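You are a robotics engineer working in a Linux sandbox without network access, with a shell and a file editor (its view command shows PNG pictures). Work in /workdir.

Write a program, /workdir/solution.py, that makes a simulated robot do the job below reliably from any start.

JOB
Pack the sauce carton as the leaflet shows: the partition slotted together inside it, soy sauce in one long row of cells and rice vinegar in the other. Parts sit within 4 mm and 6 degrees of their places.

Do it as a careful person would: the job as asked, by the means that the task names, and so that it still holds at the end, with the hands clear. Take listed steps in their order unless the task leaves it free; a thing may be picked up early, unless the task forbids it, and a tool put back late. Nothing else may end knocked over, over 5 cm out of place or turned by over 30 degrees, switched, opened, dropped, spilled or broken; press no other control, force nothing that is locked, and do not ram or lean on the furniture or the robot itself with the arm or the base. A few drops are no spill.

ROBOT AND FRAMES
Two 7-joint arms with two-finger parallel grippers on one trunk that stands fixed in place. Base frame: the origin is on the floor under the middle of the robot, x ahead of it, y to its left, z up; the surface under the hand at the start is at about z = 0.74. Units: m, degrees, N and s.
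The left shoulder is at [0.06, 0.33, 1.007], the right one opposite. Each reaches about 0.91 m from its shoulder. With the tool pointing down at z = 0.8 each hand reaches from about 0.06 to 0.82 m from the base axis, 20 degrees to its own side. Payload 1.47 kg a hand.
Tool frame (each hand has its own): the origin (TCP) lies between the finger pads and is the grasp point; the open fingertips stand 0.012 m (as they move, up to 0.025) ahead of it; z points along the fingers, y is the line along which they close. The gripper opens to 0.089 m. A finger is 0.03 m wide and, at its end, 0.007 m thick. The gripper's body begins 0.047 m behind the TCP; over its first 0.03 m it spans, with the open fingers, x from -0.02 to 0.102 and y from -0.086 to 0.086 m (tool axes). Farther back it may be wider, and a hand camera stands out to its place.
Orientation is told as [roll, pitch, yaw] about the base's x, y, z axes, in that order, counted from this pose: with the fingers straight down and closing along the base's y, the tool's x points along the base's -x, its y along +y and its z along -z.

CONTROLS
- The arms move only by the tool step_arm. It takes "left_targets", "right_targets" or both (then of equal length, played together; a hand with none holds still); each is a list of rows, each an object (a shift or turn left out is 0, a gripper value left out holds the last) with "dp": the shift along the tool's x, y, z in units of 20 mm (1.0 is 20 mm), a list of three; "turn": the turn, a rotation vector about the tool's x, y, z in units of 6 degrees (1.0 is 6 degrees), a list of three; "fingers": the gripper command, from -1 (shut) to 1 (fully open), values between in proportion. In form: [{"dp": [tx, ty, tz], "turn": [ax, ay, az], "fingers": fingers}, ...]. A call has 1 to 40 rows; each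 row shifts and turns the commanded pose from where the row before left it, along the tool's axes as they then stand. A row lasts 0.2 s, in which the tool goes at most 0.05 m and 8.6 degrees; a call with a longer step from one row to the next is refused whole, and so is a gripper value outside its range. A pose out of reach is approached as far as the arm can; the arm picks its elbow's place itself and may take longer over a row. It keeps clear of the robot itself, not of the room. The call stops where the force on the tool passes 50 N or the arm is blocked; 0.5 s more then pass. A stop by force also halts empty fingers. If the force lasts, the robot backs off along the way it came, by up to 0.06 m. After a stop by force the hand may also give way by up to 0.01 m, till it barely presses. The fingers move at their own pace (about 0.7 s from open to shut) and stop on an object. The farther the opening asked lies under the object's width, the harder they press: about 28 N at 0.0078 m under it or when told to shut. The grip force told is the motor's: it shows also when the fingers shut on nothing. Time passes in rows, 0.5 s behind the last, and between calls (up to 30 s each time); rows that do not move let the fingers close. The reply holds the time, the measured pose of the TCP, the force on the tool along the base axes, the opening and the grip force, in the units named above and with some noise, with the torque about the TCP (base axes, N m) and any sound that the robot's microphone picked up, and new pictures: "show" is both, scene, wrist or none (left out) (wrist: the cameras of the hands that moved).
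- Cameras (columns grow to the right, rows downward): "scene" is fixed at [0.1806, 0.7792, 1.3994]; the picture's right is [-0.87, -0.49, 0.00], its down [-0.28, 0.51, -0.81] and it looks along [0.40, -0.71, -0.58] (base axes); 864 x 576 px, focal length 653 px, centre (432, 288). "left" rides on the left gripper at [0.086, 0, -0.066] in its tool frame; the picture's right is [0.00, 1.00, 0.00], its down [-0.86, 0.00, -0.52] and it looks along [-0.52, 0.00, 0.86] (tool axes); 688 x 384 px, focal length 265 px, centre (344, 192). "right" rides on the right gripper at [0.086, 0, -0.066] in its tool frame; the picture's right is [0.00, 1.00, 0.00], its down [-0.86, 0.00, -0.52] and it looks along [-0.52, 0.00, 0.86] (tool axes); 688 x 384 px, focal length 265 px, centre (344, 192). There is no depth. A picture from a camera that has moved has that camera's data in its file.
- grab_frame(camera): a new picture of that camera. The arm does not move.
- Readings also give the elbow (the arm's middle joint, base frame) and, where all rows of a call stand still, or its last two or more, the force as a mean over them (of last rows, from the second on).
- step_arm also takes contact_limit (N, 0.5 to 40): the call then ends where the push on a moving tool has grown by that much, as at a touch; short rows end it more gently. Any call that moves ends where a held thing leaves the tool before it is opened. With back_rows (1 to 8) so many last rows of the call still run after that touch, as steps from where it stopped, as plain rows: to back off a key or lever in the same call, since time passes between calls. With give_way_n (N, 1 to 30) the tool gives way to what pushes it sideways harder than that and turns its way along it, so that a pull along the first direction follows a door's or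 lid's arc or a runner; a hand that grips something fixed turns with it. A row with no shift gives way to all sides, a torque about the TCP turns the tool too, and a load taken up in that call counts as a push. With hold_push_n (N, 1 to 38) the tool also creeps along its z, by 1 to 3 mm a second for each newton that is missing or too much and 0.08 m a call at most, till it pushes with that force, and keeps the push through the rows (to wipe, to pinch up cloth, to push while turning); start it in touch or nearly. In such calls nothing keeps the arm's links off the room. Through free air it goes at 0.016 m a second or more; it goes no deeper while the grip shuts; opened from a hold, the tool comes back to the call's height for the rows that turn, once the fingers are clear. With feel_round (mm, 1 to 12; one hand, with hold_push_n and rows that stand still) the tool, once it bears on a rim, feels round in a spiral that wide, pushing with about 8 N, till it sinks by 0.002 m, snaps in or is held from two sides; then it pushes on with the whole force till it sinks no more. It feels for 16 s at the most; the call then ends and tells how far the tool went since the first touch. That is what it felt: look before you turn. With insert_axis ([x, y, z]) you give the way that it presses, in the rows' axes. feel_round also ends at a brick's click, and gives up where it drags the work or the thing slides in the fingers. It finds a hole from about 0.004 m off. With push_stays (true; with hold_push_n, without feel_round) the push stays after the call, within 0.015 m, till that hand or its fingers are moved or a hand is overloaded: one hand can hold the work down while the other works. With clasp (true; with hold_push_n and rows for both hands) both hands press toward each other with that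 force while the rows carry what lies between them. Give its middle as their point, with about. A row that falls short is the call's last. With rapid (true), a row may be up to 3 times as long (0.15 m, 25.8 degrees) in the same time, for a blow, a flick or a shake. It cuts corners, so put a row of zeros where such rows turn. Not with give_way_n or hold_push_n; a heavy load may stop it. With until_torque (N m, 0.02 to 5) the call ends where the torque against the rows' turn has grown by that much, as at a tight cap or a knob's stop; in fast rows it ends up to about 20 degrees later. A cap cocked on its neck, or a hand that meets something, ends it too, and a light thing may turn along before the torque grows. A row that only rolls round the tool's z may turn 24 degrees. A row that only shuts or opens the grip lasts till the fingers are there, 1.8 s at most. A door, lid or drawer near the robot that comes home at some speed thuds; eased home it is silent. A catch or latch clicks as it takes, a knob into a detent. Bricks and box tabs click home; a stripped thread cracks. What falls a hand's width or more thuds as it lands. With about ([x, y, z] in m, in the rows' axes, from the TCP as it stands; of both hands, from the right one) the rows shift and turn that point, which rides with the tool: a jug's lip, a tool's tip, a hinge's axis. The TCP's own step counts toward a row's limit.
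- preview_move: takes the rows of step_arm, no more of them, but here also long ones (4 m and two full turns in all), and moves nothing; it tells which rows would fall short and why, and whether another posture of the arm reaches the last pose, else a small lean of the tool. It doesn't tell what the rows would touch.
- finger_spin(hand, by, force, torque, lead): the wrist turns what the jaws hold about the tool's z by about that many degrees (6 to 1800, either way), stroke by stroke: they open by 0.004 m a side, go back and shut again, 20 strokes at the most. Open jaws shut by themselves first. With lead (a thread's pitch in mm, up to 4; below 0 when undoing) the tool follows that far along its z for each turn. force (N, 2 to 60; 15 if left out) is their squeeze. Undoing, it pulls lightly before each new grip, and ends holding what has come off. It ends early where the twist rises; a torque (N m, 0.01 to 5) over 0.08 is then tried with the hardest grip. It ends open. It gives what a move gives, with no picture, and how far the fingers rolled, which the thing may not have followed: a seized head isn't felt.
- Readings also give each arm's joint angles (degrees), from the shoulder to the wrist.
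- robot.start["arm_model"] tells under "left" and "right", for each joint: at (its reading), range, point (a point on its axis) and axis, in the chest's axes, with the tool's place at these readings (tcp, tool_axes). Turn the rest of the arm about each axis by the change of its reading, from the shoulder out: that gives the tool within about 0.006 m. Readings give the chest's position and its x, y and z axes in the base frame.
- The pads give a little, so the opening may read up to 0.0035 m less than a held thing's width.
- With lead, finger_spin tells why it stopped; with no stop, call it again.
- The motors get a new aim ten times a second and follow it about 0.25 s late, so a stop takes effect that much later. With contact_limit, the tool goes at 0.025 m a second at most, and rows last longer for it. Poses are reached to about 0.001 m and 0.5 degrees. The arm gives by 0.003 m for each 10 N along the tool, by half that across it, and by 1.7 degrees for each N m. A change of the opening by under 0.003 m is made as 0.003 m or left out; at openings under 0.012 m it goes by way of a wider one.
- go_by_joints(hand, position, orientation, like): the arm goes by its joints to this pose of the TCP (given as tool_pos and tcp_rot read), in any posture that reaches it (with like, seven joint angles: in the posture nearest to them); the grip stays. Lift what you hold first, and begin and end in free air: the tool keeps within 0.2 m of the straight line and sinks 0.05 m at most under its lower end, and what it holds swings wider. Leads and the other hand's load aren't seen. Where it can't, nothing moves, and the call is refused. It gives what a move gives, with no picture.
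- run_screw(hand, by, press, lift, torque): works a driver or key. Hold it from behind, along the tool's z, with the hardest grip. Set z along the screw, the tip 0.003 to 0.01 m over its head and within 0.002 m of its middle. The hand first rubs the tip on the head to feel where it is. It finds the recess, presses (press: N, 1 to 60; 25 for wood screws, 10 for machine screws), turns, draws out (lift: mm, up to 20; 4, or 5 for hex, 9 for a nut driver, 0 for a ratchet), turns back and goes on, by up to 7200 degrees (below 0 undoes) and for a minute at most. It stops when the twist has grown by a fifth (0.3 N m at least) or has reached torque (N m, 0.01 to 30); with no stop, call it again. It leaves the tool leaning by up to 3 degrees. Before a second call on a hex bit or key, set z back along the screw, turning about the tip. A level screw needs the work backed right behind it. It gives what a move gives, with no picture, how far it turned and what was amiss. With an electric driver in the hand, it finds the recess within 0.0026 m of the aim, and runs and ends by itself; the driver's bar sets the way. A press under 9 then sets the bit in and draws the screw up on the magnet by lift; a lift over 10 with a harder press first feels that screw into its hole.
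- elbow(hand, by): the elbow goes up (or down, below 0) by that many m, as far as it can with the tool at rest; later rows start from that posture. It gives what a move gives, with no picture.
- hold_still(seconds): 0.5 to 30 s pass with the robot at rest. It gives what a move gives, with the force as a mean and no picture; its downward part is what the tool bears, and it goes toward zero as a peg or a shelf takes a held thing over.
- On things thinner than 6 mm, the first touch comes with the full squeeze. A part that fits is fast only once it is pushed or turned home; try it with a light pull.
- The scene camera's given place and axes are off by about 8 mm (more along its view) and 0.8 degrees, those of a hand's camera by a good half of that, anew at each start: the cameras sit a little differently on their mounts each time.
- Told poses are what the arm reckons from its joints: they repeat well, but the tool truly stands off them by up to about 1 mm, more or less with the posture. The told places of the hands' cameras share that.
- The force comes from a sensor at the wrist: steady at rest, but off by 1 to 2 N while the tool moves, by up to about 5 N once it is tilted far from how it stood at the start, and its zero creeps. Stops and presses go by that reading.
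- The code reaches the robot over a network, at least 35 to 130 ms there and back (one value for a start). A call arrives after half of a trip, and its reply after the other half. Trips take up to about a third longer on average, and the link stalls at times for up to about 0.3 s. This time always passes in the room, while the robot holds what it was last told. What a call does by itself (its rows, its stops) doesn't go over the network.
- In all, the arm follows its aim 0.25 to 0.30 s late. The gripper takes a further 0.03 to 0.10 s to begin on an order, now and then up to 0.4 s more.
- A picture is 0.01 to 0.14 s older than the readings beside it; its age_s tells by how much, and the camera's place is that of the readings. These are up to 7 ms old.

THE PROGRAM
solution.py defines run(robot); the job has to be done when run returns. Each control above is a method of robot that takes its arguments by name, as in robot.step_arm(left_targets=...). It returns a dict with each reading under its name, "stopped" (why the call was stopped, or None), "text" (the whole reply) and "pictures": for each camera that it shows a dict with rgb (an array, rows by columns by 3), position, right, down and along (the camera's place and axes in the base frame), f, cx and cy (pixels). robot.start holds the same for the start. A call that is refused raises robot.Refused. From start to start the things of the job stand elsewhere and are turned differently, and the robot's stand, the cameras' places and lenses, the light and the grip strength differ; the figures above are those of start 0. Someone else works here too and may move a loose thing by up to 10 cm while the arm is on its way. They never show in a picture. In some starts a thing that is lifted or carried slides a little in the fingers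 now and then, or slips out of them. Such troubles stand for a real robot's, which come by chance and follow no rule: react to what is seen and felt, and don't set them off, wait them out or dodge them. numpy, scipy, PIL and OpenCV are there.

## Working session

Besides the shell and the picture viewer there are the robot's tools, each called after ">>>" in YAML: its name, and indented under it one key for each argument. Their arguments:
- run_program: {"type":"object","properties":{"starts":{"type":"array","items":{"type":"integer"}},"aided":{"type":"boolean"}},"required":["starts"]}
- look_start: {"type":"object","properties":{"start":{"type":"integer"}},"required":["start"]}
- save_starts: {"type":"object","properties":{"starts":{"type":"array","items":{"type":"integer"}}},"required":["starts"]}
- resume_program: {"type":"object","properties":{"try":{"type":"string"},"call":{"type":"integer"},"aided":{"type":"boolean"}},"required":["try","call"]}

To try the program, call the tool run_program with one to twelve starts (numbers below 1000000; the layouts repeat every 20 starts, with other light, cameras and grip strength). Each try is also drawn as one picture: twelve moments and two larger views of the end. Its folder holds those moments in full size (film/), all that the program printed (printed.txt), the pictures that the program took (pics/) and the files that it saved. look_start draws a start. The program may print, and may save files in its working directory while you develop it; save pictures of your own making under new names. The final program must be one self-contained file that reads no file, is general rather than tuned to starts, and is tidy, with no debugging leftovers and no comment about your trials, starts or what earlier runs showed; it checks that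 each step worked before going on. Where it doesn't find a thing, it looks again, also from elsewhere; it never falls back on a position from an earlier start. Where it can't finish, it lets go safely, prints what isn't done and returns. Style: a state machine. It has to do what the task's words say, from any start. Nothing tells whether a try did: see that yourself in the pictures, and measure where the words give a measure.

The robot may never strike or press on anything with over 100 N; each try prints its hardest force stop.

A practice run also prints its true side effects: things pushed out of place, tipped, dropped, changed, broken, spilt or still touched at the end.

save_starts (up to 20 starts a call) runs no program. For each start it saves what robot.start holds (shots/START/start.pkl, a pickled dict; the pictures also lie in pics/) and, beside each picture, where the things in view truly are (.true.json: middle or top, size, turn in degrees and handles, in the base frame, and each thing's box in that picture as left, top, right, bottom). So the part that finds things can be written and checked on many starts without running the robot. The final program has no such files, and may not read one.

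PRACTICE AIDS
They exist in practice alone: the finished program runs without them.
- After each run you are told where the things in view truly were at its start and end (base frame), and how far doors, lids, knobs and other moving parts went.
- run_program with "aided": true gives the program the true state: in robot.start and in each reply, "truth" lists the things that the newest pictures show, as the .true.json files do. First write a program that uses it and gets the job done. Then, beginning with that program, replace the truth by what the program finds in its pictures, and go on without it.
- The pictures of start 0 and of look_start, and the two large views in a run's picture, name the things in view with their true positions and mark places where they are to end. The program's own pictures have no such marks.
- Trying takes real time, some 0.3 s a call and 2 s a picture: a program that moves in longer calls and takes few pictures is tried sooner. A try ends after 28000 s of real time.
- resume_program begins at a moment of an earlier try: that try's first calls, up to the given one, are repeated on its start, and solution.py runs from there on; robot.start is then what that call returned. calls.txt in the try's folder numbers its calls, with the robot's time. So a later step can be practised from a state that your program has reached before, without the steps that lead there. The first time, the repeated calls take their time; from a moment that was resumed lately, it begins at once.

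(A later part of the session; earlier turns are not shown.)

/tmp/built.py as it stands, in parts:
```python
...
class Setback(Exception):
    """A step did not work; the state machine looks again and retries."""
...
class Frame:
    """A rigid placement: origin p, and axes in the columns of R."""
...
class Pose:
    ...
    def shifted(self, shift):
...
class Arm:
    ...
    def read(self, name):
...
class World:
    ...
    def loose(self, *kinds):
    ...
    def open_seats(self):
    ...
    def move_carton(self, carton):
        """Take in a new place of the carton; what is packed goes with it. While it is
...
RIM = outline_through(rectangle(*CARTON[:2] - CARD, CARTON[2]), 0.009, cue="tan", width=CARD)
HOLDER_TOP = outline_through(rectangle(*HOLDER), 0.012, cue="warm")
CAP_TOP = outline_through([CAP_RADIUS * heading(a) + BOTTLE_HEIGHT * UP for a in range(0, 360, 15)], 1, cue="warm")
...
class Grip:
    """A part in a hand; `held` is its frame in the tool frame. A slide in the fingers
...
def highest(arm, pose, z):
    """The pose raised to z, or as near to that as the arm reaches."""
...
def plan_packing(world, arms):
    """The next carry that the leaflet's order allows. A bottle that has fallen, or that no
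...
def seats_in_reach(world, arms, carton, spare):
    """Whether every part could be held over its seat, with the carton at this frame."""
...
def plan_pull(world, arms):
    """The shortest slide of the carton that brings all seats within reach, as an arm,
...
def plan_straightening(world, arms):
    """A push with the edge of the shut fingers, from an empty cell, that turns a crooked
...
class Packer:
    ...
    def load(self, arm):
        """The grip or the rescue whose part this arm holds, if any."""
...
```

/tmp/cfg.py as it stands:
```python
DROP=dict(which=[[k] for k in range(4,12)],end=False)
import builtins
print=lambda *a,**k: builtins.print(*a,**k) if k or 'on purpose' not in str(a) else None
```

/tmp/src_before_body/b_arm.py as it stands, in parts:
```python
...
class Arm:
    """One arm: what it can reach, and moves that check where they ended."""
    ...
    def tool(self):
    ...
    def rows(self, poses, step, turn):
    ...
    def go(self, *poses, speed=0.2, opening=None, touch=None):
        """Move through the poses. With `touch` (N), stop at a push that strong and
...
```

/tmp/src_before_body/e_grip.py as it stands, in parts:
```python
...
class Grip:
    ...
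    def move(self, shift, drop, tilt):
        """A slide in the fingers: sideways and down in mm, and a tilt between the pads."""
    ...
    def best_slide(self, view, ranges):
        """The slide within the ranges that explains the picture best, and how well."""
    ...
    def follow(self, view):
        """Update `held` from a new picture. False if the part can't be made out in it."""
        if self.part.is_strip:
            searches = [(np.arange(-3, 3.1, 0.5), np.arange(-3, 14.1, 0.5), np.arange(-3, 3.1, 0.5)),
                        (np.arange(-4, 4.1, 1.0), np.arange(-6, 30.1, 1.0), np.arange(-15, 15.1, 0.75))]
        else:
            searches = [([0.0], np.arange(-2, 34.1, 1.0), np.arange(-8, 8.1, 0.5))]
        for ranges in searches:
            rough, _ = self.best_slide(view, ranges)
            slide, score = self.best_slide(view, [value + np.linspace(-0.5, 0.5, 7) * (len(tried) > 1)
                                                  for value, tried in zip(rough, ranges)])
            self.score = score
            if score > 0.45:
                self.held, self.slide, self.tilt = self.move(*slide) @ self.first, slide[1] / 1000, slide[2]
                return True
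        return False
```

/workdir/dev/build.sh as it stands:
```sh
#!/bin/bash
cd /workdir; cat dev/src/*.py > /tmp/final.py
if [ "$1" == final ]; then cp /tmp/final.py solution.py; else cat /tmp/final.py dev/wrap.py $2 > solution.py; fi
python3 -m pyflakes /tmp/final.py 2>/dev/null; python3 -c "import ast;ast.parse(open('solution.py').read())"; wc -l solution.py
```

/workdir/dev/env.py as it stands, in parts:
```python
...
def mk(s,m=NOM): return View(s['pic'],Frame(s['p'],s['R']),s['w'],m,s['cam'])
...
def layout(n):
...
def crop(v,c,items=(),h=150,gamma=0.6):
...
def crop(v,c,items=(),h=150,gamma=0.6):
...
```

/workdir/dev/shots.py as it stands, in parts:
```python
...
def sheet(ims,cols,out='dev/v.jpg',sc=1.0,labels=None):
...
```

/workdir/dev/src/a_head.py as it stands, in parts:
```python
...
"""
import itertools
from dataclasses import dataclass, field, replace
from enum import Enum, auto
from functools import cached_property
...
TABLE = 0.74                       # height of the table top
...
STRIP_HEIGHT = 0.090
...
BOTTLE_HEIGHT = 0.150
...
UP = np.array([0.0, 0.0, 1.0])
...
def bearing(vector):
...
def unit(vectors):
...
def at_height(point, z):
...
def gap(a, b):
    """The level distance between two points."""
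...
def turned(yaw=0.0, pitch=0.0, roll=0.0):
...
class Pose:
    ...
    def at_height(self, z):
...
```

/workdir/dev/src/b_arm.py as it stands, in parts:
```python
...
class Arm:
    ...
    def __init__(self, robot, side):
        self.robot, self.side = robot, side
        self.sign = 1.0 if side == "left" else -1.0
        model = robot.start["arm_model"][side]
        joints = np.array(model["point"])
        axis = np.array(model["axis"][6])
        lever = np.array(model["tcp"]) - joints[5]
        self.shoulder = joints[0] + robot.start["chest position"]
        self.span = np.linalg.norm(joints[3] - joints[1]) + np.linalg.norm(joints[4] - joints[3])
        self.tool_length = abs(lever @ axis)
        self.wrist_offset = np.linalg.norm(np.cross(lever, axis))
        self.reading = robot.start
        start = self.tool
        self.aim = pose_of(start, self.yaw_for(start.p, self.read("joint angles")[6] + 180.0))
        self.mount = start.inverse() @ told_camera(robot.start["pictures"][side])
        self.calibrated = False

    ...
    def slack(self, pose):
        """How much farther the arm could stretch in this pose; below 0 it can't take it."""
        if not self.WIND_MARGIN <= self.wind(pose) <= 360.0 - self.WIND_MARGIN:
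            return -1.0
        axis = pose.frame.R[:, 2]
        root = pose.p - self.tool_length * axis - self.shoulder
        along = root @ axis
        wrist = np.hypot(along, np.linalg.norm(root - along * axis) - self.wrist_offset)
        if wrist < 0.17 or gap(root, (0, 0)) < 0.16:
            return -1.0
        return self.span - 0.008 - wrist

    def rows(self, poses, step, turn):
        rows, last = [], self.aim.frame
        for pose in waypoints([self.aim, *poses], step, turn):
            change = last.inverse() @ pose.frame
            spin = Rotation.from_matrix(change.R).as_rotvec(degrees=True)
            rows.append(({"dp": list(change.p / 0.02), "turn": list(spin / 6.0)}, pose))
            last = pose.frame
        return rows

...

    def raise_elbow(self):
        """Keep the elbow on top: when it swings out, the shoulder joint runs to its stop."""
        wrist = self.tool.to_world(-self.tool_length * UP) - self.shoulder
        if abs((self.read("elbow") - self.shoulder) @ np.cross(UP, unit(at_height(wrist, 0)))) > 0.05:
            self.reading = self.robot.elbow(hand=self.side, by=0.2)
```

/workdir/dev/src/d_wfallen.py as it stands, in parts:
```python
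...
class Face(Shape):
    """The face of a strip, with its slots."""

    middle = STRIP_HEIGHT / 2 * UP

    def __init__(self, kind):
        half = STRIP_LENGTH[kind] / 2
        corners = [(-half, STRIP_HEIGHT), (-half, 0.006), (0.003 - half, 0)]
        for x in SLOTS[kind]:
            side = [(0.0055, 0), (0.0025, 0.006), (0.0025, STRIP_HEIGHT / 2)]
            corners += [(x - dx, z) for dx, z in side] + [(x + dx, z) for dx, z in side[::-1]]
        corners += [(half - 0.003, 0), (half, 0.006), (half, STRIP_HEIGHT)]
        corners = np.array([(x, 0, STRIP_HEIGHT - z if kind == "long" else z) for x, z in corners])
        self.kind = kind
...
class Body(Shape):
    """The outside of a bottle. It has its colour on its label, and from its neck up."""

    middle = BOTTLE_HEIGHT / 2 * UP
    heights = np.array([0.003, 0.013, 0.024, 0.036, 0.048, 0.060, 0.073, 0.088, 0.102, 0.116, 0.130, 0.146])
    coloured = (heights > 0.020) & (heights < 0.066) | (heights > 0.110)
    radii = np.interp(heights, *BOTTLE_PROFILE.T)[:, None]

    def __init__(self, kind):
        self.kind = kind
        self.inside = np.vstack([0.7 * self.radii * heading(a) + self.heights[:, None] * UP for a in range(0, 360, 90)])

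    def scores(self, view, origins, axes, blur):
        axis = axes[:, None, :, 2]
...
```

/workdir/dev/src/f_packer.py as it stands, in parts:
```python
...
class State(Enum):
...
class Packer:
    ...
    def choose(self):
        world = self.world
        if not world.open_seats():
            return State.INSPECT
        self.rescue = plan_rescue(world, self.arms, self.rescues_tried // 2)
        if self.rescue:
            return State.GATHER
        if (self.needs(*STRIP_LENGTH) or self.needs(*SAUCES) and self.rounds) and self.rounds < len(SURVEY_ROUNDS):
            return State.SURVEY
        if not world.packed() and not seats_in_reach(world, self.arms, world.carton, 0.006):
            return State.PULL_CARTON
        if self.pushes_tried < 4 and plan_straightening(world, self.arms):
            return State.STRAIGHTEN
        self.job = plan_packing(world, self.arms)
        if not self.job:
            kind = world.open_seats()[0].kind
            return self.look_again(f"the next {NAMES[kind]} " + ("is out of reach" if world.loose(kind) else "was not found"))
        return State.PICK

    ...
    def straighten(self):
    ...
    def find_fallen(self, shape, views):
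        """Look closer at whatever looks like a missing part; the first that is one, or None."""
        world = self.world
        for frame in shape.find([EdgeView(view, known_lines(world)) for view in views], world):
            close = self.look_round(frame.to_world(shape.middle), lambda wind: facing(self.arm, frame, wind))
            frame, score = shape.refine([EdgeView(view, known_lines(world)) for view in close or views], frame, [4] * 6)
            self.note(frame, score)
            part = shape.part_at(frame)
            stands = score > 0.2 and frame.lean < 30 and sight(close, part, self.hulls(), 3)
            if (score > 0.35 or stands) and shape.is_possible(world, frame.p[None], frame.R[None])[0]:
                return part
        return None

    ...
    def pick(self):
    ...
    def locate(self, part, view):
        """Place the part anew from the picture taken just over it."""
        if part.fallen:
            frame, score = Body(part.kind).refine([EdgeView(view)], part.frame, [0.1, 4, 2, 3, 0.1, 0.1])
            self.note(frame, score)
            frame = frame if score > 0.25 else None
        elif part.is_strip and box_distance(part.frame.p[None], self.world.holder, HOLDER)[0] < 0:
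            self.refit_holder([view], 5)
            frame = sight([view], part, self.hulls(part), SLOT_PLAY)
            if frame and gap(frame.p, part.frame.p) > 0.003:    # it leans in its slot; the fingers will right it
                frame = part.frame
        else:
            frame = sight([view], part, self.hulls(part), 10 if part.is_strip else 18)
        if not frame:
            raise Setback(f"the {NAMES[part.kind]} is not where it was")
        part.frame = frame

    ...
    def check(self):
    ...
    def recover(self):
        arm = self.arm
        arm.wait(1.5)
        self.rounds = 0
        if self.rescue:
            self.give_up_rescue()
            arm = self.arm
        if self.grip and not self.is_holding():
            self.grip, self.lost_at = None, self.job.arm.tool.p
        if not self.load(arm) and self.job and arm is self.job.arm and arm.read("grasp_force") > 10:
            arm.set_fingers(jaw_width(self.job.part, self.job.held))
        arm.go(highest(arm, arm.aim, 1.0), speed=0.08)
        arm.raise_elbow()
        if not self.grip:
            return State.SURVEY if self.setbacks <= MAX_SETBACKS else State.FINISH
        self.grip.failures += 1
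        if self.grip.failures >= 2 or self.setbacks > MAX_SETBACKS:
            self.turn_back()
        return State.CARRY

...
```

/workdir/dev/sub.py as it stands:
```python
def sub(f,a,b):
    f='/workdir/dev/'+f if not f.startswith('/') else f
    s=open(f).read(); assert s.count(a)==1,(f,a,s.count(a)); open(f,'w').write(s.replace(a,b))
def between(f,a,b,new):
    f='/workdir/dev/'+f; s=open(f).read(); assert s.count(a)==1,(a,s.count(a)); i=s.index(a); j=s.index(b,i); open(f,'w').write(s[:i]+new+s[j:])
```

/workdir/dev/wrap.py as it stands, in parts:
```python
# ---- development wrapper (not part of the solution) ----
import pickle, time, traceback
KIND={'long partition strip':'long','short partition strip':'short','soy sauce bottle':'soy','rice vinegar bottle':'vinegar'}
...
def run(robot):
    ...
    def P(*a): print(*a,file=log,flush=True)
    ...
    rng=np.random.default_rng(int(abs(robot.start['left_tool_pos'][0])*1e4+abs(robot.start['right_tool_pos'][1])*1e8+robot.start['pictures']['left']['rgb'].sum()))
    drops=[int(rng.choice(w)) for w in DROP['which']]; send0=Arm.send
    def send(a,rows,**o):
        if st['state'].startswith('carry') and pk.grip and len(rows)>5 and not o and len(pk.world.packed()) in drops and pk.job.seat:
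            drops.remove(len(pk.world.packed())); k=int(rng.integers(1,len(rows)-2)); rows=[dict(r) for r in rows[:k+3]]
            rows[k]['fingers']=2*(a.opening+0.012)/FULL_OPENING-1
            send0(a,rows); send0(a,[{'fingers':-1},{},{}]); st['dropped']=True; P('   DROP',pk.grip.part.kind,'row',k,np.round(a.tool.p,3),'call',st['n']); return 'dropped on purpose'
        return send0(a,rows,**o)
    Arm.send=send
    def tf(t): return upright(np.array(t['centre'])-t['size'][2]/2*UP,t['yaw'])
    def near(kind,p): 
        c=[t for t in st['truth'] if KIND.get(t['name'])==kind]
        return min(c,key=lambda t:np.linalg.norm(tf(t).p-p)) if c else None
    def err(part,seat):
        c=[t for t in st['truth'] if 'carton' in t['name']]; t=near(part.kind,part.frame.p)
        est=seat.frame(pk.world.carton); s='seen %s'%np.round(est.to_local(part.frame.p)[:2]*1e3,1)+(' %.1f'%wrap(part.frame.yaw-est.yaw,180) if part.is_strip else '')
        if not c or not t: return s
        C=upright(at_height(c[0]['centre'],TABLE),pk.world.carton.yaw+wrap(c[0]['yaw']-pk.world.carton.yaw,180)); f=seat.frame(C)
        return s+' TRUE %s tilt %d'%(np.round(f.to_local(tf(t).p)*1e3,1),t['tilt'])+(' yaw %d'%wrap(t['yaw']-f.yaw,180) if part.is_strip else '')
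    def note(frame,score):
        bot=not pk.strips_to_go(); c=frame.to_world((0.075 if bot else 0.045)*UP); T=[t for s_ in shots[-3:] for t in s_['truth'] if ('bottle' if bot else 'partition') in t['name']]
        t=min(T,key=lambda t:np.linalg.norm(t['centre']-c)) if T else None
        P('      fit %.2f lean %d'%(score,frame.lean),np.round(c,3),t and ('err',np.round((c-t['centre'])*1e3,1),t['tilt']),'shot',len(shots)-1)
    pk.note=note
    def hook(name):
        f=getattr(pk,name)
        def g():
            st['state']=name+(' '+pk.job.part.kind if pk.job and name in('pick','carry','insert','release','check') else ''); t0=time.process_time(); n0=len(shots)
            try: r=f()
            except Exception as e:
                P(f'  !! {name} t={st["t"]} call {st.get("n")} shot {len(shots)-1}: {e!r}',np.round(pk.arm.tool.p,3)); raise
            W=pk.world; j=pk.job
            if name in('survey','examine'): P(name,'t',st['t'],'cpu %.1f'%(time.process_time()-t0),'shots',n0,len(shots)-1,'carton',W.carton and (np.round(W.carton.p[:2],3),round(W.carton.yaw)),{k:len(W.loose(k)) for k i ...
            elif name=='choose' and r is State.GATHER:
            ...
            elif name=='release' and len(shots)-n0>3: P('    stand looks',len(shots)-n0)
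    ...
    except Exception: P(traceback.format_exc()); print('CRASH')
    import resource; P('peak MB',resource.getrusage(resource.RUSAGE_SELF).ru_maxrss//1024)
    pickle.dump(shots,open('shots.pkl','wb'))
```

```bash
cd /workdir/dev; python3 - <<'EOF'
exec(open('/workdir/dev/sub.py').read())
between('src/e_grip.py','        for ranges in searches:\n','\n\n# ---' if False else '        return False\n','''        score = 0.0
        for ranges in searches:
            if score < 0.85:
                rough, _ = self.best_slide(view, ranges)
                slide, score = self.best_slide(view, [value + np.linspace(-0.5, 0.5, 7) * (len(tried) > 1)
                                                      for value, tried in zip(rough, ranges)])
        self.score = score
        if score > 0.45:
            self.held, self.slide, self.tilt = self.move(*slide) @ self.first, slide[1] / 1000, slide[2]
''')
sub('src/e_grip.py','        return False\n','        return score > 0.45\n')
EOF
tail -22 src/e_grip.py; cd /workdir; sed -n 53,64p runs/035_start156/log.txt | cut -c1-200; echo; sed -n 46,80p runs/035_start163/log.txt | cut -c1-190 | sed -e 's/cpu.*twist/twist/'
```

```text
        best = np.argmax(scores - np.abs(tried) @ [0.01, 0.002, 0.01])
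        return tried[best], scores[best]

    def follow(self, view):
        """Update `held` from a new picture. False if the part can't be made out in it."""
        if self.part.is_strip:
            searches = [(np.arange(-3, 3.1, 0.5), np.arange(-3, 14.1, 0.5), np.arange(-3, 3.1, 0.5)),
                        (np.arange(-4, 4.1, 1.0), np.arange(-6, 30.1, 1.0), np.arange(-15, 15.1, 0.75))]
        else:
            searches = [([0.0], np.arange(-2, 34.1, 1.0), np.arange(-8, 8.1, 0.5))]
        score = 0.0
        for ranges in searches:
            if score < 0.85:
                rough, _ = self.best_slide(view, ranges)
                slide, score = self.best_slide(view, [value + np.linspace(-0.5, 0.5, 7) * (len(tried) > 1)
                                                      for value, tried in zip(rough, ranges)])
        self.score = score
        if score > 0.45:
            self.held, self.slide, self.tilt = self.move(*slide) @ self.first, slide[1] / 1000, slide[2]
        return score > 0.45


survey t 1024.8 cpu 4.0 shots 161 167 carton (array([0.378, 0.015]), -149) {'long': 0, 'short': 0, 'soy': 3, 'vinegar': 4} packed 5 lying 1 twist [-1, 0, 0]  -> EXAMINE
examine t 1042.5 cpu 3.8 shots 168 170 carton (array([0.378, 0.015]), -148) {'long': 0, 'short': 0, 'soy': 2, 'vinegar': 4} packed 5 lying 0 twist [-1, 0, 0]  -> SEEK
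      fit 0.41 lean 90 [ 0.326 -0.231  0.764] ('err', array([-0.2,  0.1,  0.9]), 90) shot 180
  seek -> CHOOSE cpu 7.8 shots 171 180 call 523 [0.0888, 0.0888]
soy [ 0.251 -0.231] None left pitch -20 wind 245 
  TO SPOT [ 0.324 -0.168  0.74 ] lean 0 fallen 1 hold z 0.060 p 70 pick p -20 r 0 w 245 cpu 0.8 t 1098.2 call 523 shot 181
      fit 0.35 lean 89 [ 0.324 -0.23   0.763] ('err', array([-2.1,  0.6,  0.1]), 90) shot 181
  !! carry t=1129.2 call 539 shot 183: Setback('the left arm did not get to its pose') [ 0.315 -0.182  0.889]
recover -> CARRY t 1133.3 []
  !! carry t=1137.0 call 544 shot 184: Setback('the left arm did not get to its pose') [ 0.317 -0.168  0.989]
recover -> CARRY t 1139.8 []
  !! carry t=1143.1 call 549 shot 185: Setback('the left arm did not get to its pose') [ 0.317 -0.168  0.987]

survey t 808.6 twist [-7, 8, 1]  -> EXAMINE
examine t 826.4 twist [-4, 8, 1]  -> SEEK
      fit 0.51 lean 97 [0.571 0.05  0.854] ('err', array([ 0.2, -0.2,  0.7]), 98) shot 152
  seek -> CHOOSE cpu 8.7 shots 143 152 call 455 [0.089, 0.089]
choose -> STRAIGHTEN t 885.1 []
straighten -> SURVEY t 898.0 []
survey t 933.7 twist [-4, 8, 1]  -> EXAMINE
examine t 952.8 twist [-4, 8, 1]  -> SEEK
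      fit 0.53 lean 101 [0.572 0.049 0.857] ('err', array([ 1.3, -0.6,  3.5]), 98) shot 174
  seek -> CHOOSE cpu 8.3 shots 165 174 call 511 [0.089, 0.089]
choose -> STRAIGHTEN t 1011.4 []
straighten -> SURVEY t 1024.3 []
survey t 1056.6 twist [-4, 8, 1]  -> EXAMINE
examine t 1077.0 twist [-4, 3, 1]  -> SEEK
      fit 0.52 lean 101 [0.572 0.049 0.856] ('err', array([1.2, 0.3, 3.4]), 98) shot 196
  seek -> CHOOSE cpu 8.4 shots 187 196 call 563 [0.089, 0.089]
choose -> STRAIGHTEN t 1134.3 []
straighten -> SURVEY t 1147.2 []
survey t 1183.3 twist [-4, 3, 1]  -> EXAMINE
examine t 1202.5 twist [-4, 3, -3]  -> SEEK
      fit 0.51 lean 97 [0.571 0.05  0.853] ('err', array([ 0.3,  1.1, -0.1]), 98) shot 218
  seek -> CHOOSE cpu 8.5 shots 209 218 call 616 [0.089, 0.089]
soy [ 0.557 -0.023] None left pitch -27 wind 288 
  TO SPOT [0.452 0.088 0.74 ] lean 0 fallen 1 hold z 0.060 p 70 pick p -27 r 0 w 288 cpu 0.6 t 1259.0 call 616 shot 219
      fit 0.34 lean 95 [0.571 0.043 0.853] ('err', array([ 0. , -6.1, -0.4]), 98) shot 219
  !! insert t=1283.7 call 631 shot 222: Setback('the left arm did not get to its pose') [0.446 0.091 0.861]
recover -> CARRY t 1290.0 []
  !! insert t=1299.7 call 641 shot 224: Setback('the left arm did not get to its pose') [0.446 0.092 0.861]
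recover -> CARRY t 1305.9 []
  !! insert t=1315.9 call 651 shot 226: Setback('the left arm did not get to its pose') [0.446 0.092 0.857]
recover -> CARRY t 1321.8 []
  !! insert t=1331.6 call 661 shot 228: Setback('the left arm did not get to its pose') [0.446 0.092 0.862]
recover -> CARRY t 1337.9 []
  !! insert t=1347.7 call 671 shot 230: Setback('the left arm did not get to its pose') [0.446 0.091 0.859]
recover -> CARRY t 1353.9 []
```

```bash
cd /workdir/dev; python3 - <<'EOF'
exec(open('/workdir/dev/sub.py').read())
between('src/e_grip.py','        score = 0.0\n','        self.score = score','''        slide, score = None, 0.0
        for ranges in searches:
            if score < 0.85:
                rough, _ = self.best_slide(view, ranges)
                fine = [value + np.linspace(-0.5, 0.5, 7) * (len(tried) > 1) for value, tried in zip(rough, ranges)]
                slide, score = max((slide, score), self.best_slide(view, fine), key=lambda found: found[1])
''')
EOF
cd /workdir; cat > /tmp/t18.py <<'EOF'
exec(open('/workdir/dev/env.py').read())
def some(run,ks):
    S=pickle.load(open(run+'/shots.pkl','rb')); out=[]
    for k in ks:
        s=S[k]; s['pic']['rgb']=cv2.imdecode(s['pic']['rgb'],1); out.append(mk(s,Frame(*s['mount'])))
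    return out
c=np.array([0.454,-0.122,0.764]); V=some('runs/035_start156',range(74,79))
ims=[crop(v,c,h=160) for v in V]
V2=some('runs/035_start152',[144,140,141]); ims+=[crop(v,np.array([0.497,-0.291,0.764]),h=160) for v in V2]
sheet(ims,4)
EOF
python3 /tmp/t18.py
```

```text
(no output)
```

View /workdir/dev/v.jpg

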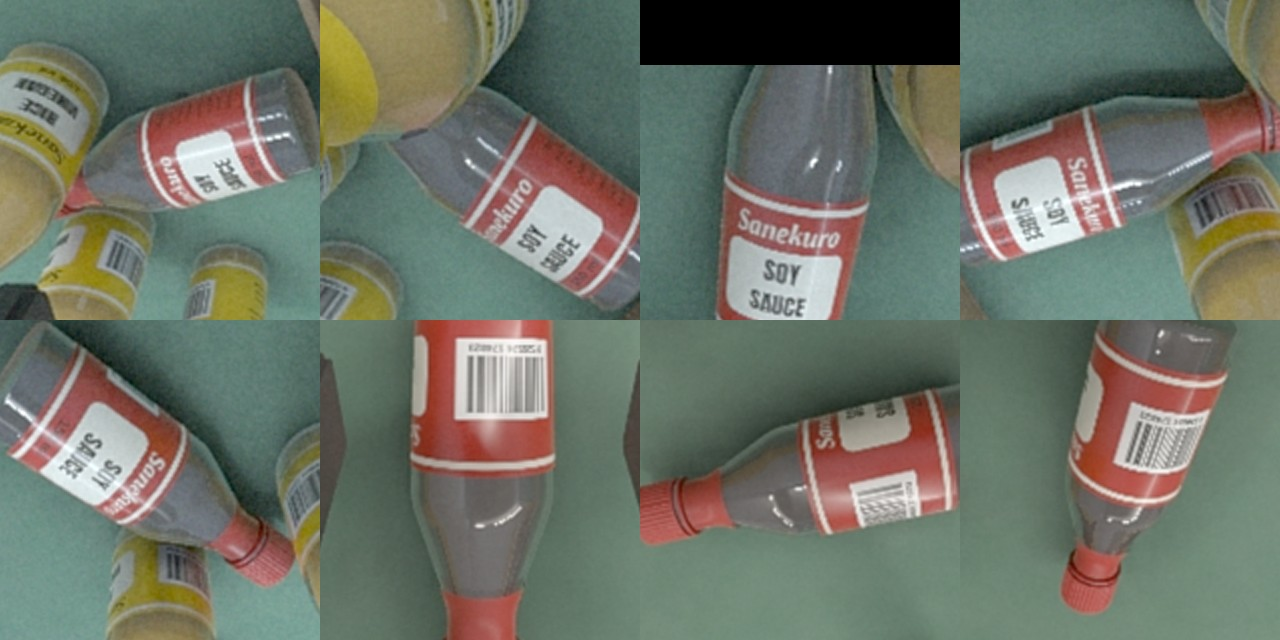

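```bash
cd /workdir/dev; cat > /tmp/edit5.py <<'EOF'
exec(open('/workdir/dev/sub.py').read())
F='src/f_packer.py'
sub('src/d_wfallen.py','''    middle = STRIP_HEIGHT / 2 * UP
''','''    middle = STRIP_HEIGHT / 2 * UP
    good_score = 0.35
''')
sub('src/d_wfallen.py','''    middle = BOTTLE_HEIGHT / 2 * UP
''','''    middle = BOTTLE_HEIGHT / 2 * UP
    good_score = 0.24
''')
sub(F,'if (score > 0.35 or stands)','if (score > shape.good_score or stands)')
sub(F,'frame = frame if score > 0.25 else None','frame = frame if score > 0.15 else None')
sub(F,'''        if self.pushes_tried < 4 and plan_straightening(world, self.arms):
            return State.STRAIGHTEN
        self.job = plan_packing(world, self.arms)
''','''        self.job = plan_packing(world, self.arms)
        if self.pushes_tried < 4 and not (self.job and self.job.part.fallen) and plan_straightening(world, self.arms):
            return State.STRAIGHTEN
''')
B='src/b_arm.py'
sub(B,'''        self.span = np.linalg.norm(joints[3] - joints[1]) + np.linalg.norm(joints[4] - joints[3])
''','''        self.upper_arm, self.forearm = np.linalg.norm(joints[3] - joints[1]), np.linalg.norm(joints[4] - joints[3])
''')
between(B,'        if wrist < 0.17 or','    def rows(self','''        if wrist < 0.17 or gap(root, (0, 0)) < 0.16:
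            return -1.0
        # With the elbow on top, the wrist must not bend straight up: it would twist to its stop on the way.
        outward = bearing(root)
        droop = np.arccos(min(1.0, (wrist ** 2 + self.forearm ** 2 - self.upper_arm ** 2) / (2 * wrist * self.forearm)))
        _, sideways, upward = axis @ turned(outward, np.degrees(droop - np.arctan2(root[2], gap(root, (0, 0)))))
        if upward > 0.6 * abs(sideways) - 0.1:
            return -1.0
        return self.upper_arm + self.forearm - 0.008 - wrist

''')
sub(B,'''        outward = bearing(root)
''','')
sub(B,'turned(outward, np','turned(bearing(root), np')
sub(B,'''    def raise_elbow(self):''','''    def is_twisted(self):
        """Whether the upper arm or the forearm has rolled nearly to its stop, or the wrist has flipped."""
        joints = self.read("joint angles")
        return max(abs(joints[2]), abs(joints[4])) > 140 or joints[5] < 0

    def raise_elbow(self):''')
sub(F,'''        arm.go(highest(arm, arm.aim, 1.0), speed=0.08)
        arm.raise_elbow()
        if not self.grip:
''','''        if arm.is_twisted():
            with suppress(Setback):
                arm.go(arm.aim.at_height(1.15), speed=0.08)
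            arm.straighten()
        arm.go(highest(arm, arm.aim, 1.0), speed=0.08)
        arm.raise_elbow()
        if not self.grip:
''')
sub('src/a_head.py','import itertools\n','import itertools\nfrom contextlib import suppress\n')
sub('wrap.py',"""    Arm.send=send
""","""    Arm.send=send
    lows={}
    def low(k,v):
        if v<lows.get(k,(9,))[0]: lows[k]=(round(float(v),2),len(shots)-1)
    fit0=fit_outline; follow0=Grip.follow
    def fit1(views,outline,*a,**k):
        f=fit0(views,outline,*a,**k); s=st['state'].split()[0]
        if s in('pick','carry','check','release','inspect','pull_carton','straighten') and f.seen>=(12 if outline in(RIM,HOLDER_TOP) else 0):
            n='rim' if outline is RIM else 'holder' if outline is HOLDER_TOP else 'cap' if outline is CAP_TOP else 'strip'
            if s!='inspect' or n!='strip': low(s[:4]+'.'+n,f.support)
            if n in('cap','strip') and s!='inspect': low('n.'+n,f.seen/100)
        return f
    globals()['fit_outline']=fit1
    def follow1(g,v):
        r=follow0(g,v); low('grip.'+('strip' if g.part.is_strip else g.part.kind),g.score); return r
    Grip.follow=follow1
""")
sub('wrap.py',"    import resource;","    P('LOWS',json.dumps(lows))\n    import resource;")
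sub('wrap.py',"import pickle, time, traceback","import pickle, time, traceback, json")
sub('wrap.py',"np.round(pk.arm.tool.p,3)); raise","np.round(pk.arm.tool.p,3),*([np.round(pk.arm.read('joint angles'))] if 'pose' in repr(e) and ':' not in repr(e) else [])); raise")
sub('wrap.py',"P(f'  !! {name} t=","'on purpose' in repr(e) or P(f'  !! {name} t=")
sub('brief.sh',"|^   end|","|^   end|^LOWS|^peak|")
EOF
python3 /tmp/edit5.py; grep -n "\.span" src/*.py; cd /workdir; dev/build.sh x /tmp/cfg.py; python3 /tmp/t19.py 2>&1 | cut -c1-200; cat > /tmp/t22.py <<'EOF'
exec(open('/workdir/dev/env.py').read())
for n in range(20):
    rb,W=layout(n); arms=[Arm(rb,'left'),Arm(rb,'right')]; W.move_carton(W.carton); out=''; t0=time.time()
    W.bare=[np.array([x,y,TABLE]) for x in np.arange(0.3,0.72,0.032) for y in np.arange(-0.55,0.5,0.032)]
    if not seats_in_reach(W,arms,W.carton,0.006):
        pl=plan_pull(W,arms); out+='PULL%d '%(np.linalg.norm(pl[2])*1e3); W.move_carton(Frame(W.carton.p+pl[2]-0.008*unit(pl[2]),W.carton.R))
    while W.open_seats():
        j=plan_packing(W,arms)
        if not j: out+='NO PLAN for %s (%d loose)'%(W.open_seats()[0].kind,len(W.loose(W.open_seats()[0].kind))); break
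        out+='%s%d%s '%(j.arm.side[0],round(j.pick.pitch),'' if j.seat else '*'); j.part.frame=j.target; j.part.seat=j.seat
    print(n,out,'%.0fs'%(time.time()-t0))
EOF
python3 /tmp/t22.py
```

```text
2413 solution.py
120: [s!->spot r z139 θ0 pick p-15 r0 w179 0.8s] 
121: [v!->spot r z60 θ-50 pick p42 r0 w210 0.6s] [v->spot r z139 θ33 pick p33 r0 w179 1.3s] NO PLAN 0.9s
152: [v!->spot r z60 θ-50 pick p37 r0 w176 0.7s] 
153: [s!->spot r z60 θ-50 pick p39 r0 w90 0.6s] 
154: [s!->spot r z139 θ25 pick p-16 r0 w121 0.8s] 
155: [s->seat r z139 θ14 pick p14 r0 w179 0.7s] [s->seat r z139 θ14 pick p14 r0 w180 0.7s] [s->seat r z139 θ0 pick p0 r0 w180 0.7s] [v->spot r z139 θ25 pick p24 r0 w180 0.9s] NO PLAN 0.6s
156: [s!->bed r z60 θ90 pick p0 r0 w268 2.0s] [s!->spot r z60 θ-50 pick p40 r0 w312 0.7s] 
157: [v!->bed r z24 θ-90 pick p0 r0 w193 2.1s] [v!->spot r z60 θ59 pick p-29 r0 w207 0.9s] 
158: [v!->spot l z60 θ-50 pick p42 r0 w113 0.8s] 
159: [v!->spot r z60 θ-50 pick p41 r0 w269 0.8s] 
160: [s!->bed l z60 θ110 pick p-20 r0 w187 1.6s] [s!->spot l z60 θ-50 pick p40 r0 w111 0.5s] 
163: [s!->bed r z60 θ90 pick p0 r0 w43 2.0s] [s!->spot r z59 θ70 pick p-20 r0 w203 0.6s] 
0 l0 l0 l0 l0 r15 r15 r0 r0 r15 r0 r0 r0  1s
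1 l0 l0 l0 l0 r33 r25 r15 r0 r25 r15 r0 r25  1s
2 l0 l0 l0 l0 r0 r0 r0 r0 r0 r0 r0 r0  2s
3 l0 l0 l0 l0 r15 r15 r0 r15 r15 r0 r0 r0  1s
4 l0 l0 l0 l0 r15 r15 r0 r0 r15 r15 r0 r33  1s
5 PULL28 l0 l0 l15 l0 r25 r40 r15 r0 r15 r15 r0 r0  1s
6 l0 l0 l0 l0 r0 r0 r0 r0 r0 r15 r0 r0  1s
7 l0 l0 l0 l0 r0 r0 r0 r0 r0 r0 r0 r0  1s
8 l0 l0 l0 l0 r15 r15 r0 r0 r0 r0 r0 r0  1s
9 l0 l0 l25 l0 r0 r0 r0 r0 r0 r0 r0 r0  2s
10 l0 l0 l0 l0 r0 r0 r0 r40 r0 r0 r0 r0  1s
11 l0 l0 l0 l0 r0 r0 r0 r0 r0 r0 r0 r25  1s
12 l0 l0 l15 l0 r0 r0 r0 r0 r0 r0 r0 r0  1s
13 l0 l0 l0 l0 r0 r0 r0 r0 r0 r0 r0 r0  1s
14 l0 l0 l0 l0 r0 r0 r0 r0 r0 r0 r0 r0  1s
15 l0 l0 l0 l0 r15 r15 r0 r0 r15 r0 r25 r0  1s
16 l0 l0 l0 l15 r0 r0 r0 r0 r0 r0 r0 r0  2s
17 l0 l0 l0 l0 r15 r15 r0 r0 r15 r0 r0 r0  2s
18 PULL47 l15 l15 l33 l0 r15 r15 r0 r0 r15 r0 r33 r0  2s
19 l0 l0 l0 l0 r0 r0 r0 r0 r15 r0 r0 r0  1s
```

```bash
cd /workdir/dev; python3 - <<'EOF'
exec(open('/workdir/dev/sub.py').read())
F='src/f_packer.py'
between(F,'        arm.go(flush.shifted(-0.003 * UP), touch=3.0)\n','    def check(self)','''        for force in (3.0, 10.0):
            arm.go(flush.shifted(-0.004 * UP), touch=force)
            proud = self.proud = arm.tool.p[2] - flush.p[2]
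            if proud < 0.003:
                break
        arm.go(above, speed=0.08, opening=0.030)
        if proud >= 0.003:
            raise Setback("the short strip does not go all the way down")

''')
EOF
cd /workdir; dev/build.sh; ls runs/035_start152
```

```text
2415 solution.py
calls.txt
film
film.png
log.txt
pics
printed.txt
shots.pkl
solution.py
```

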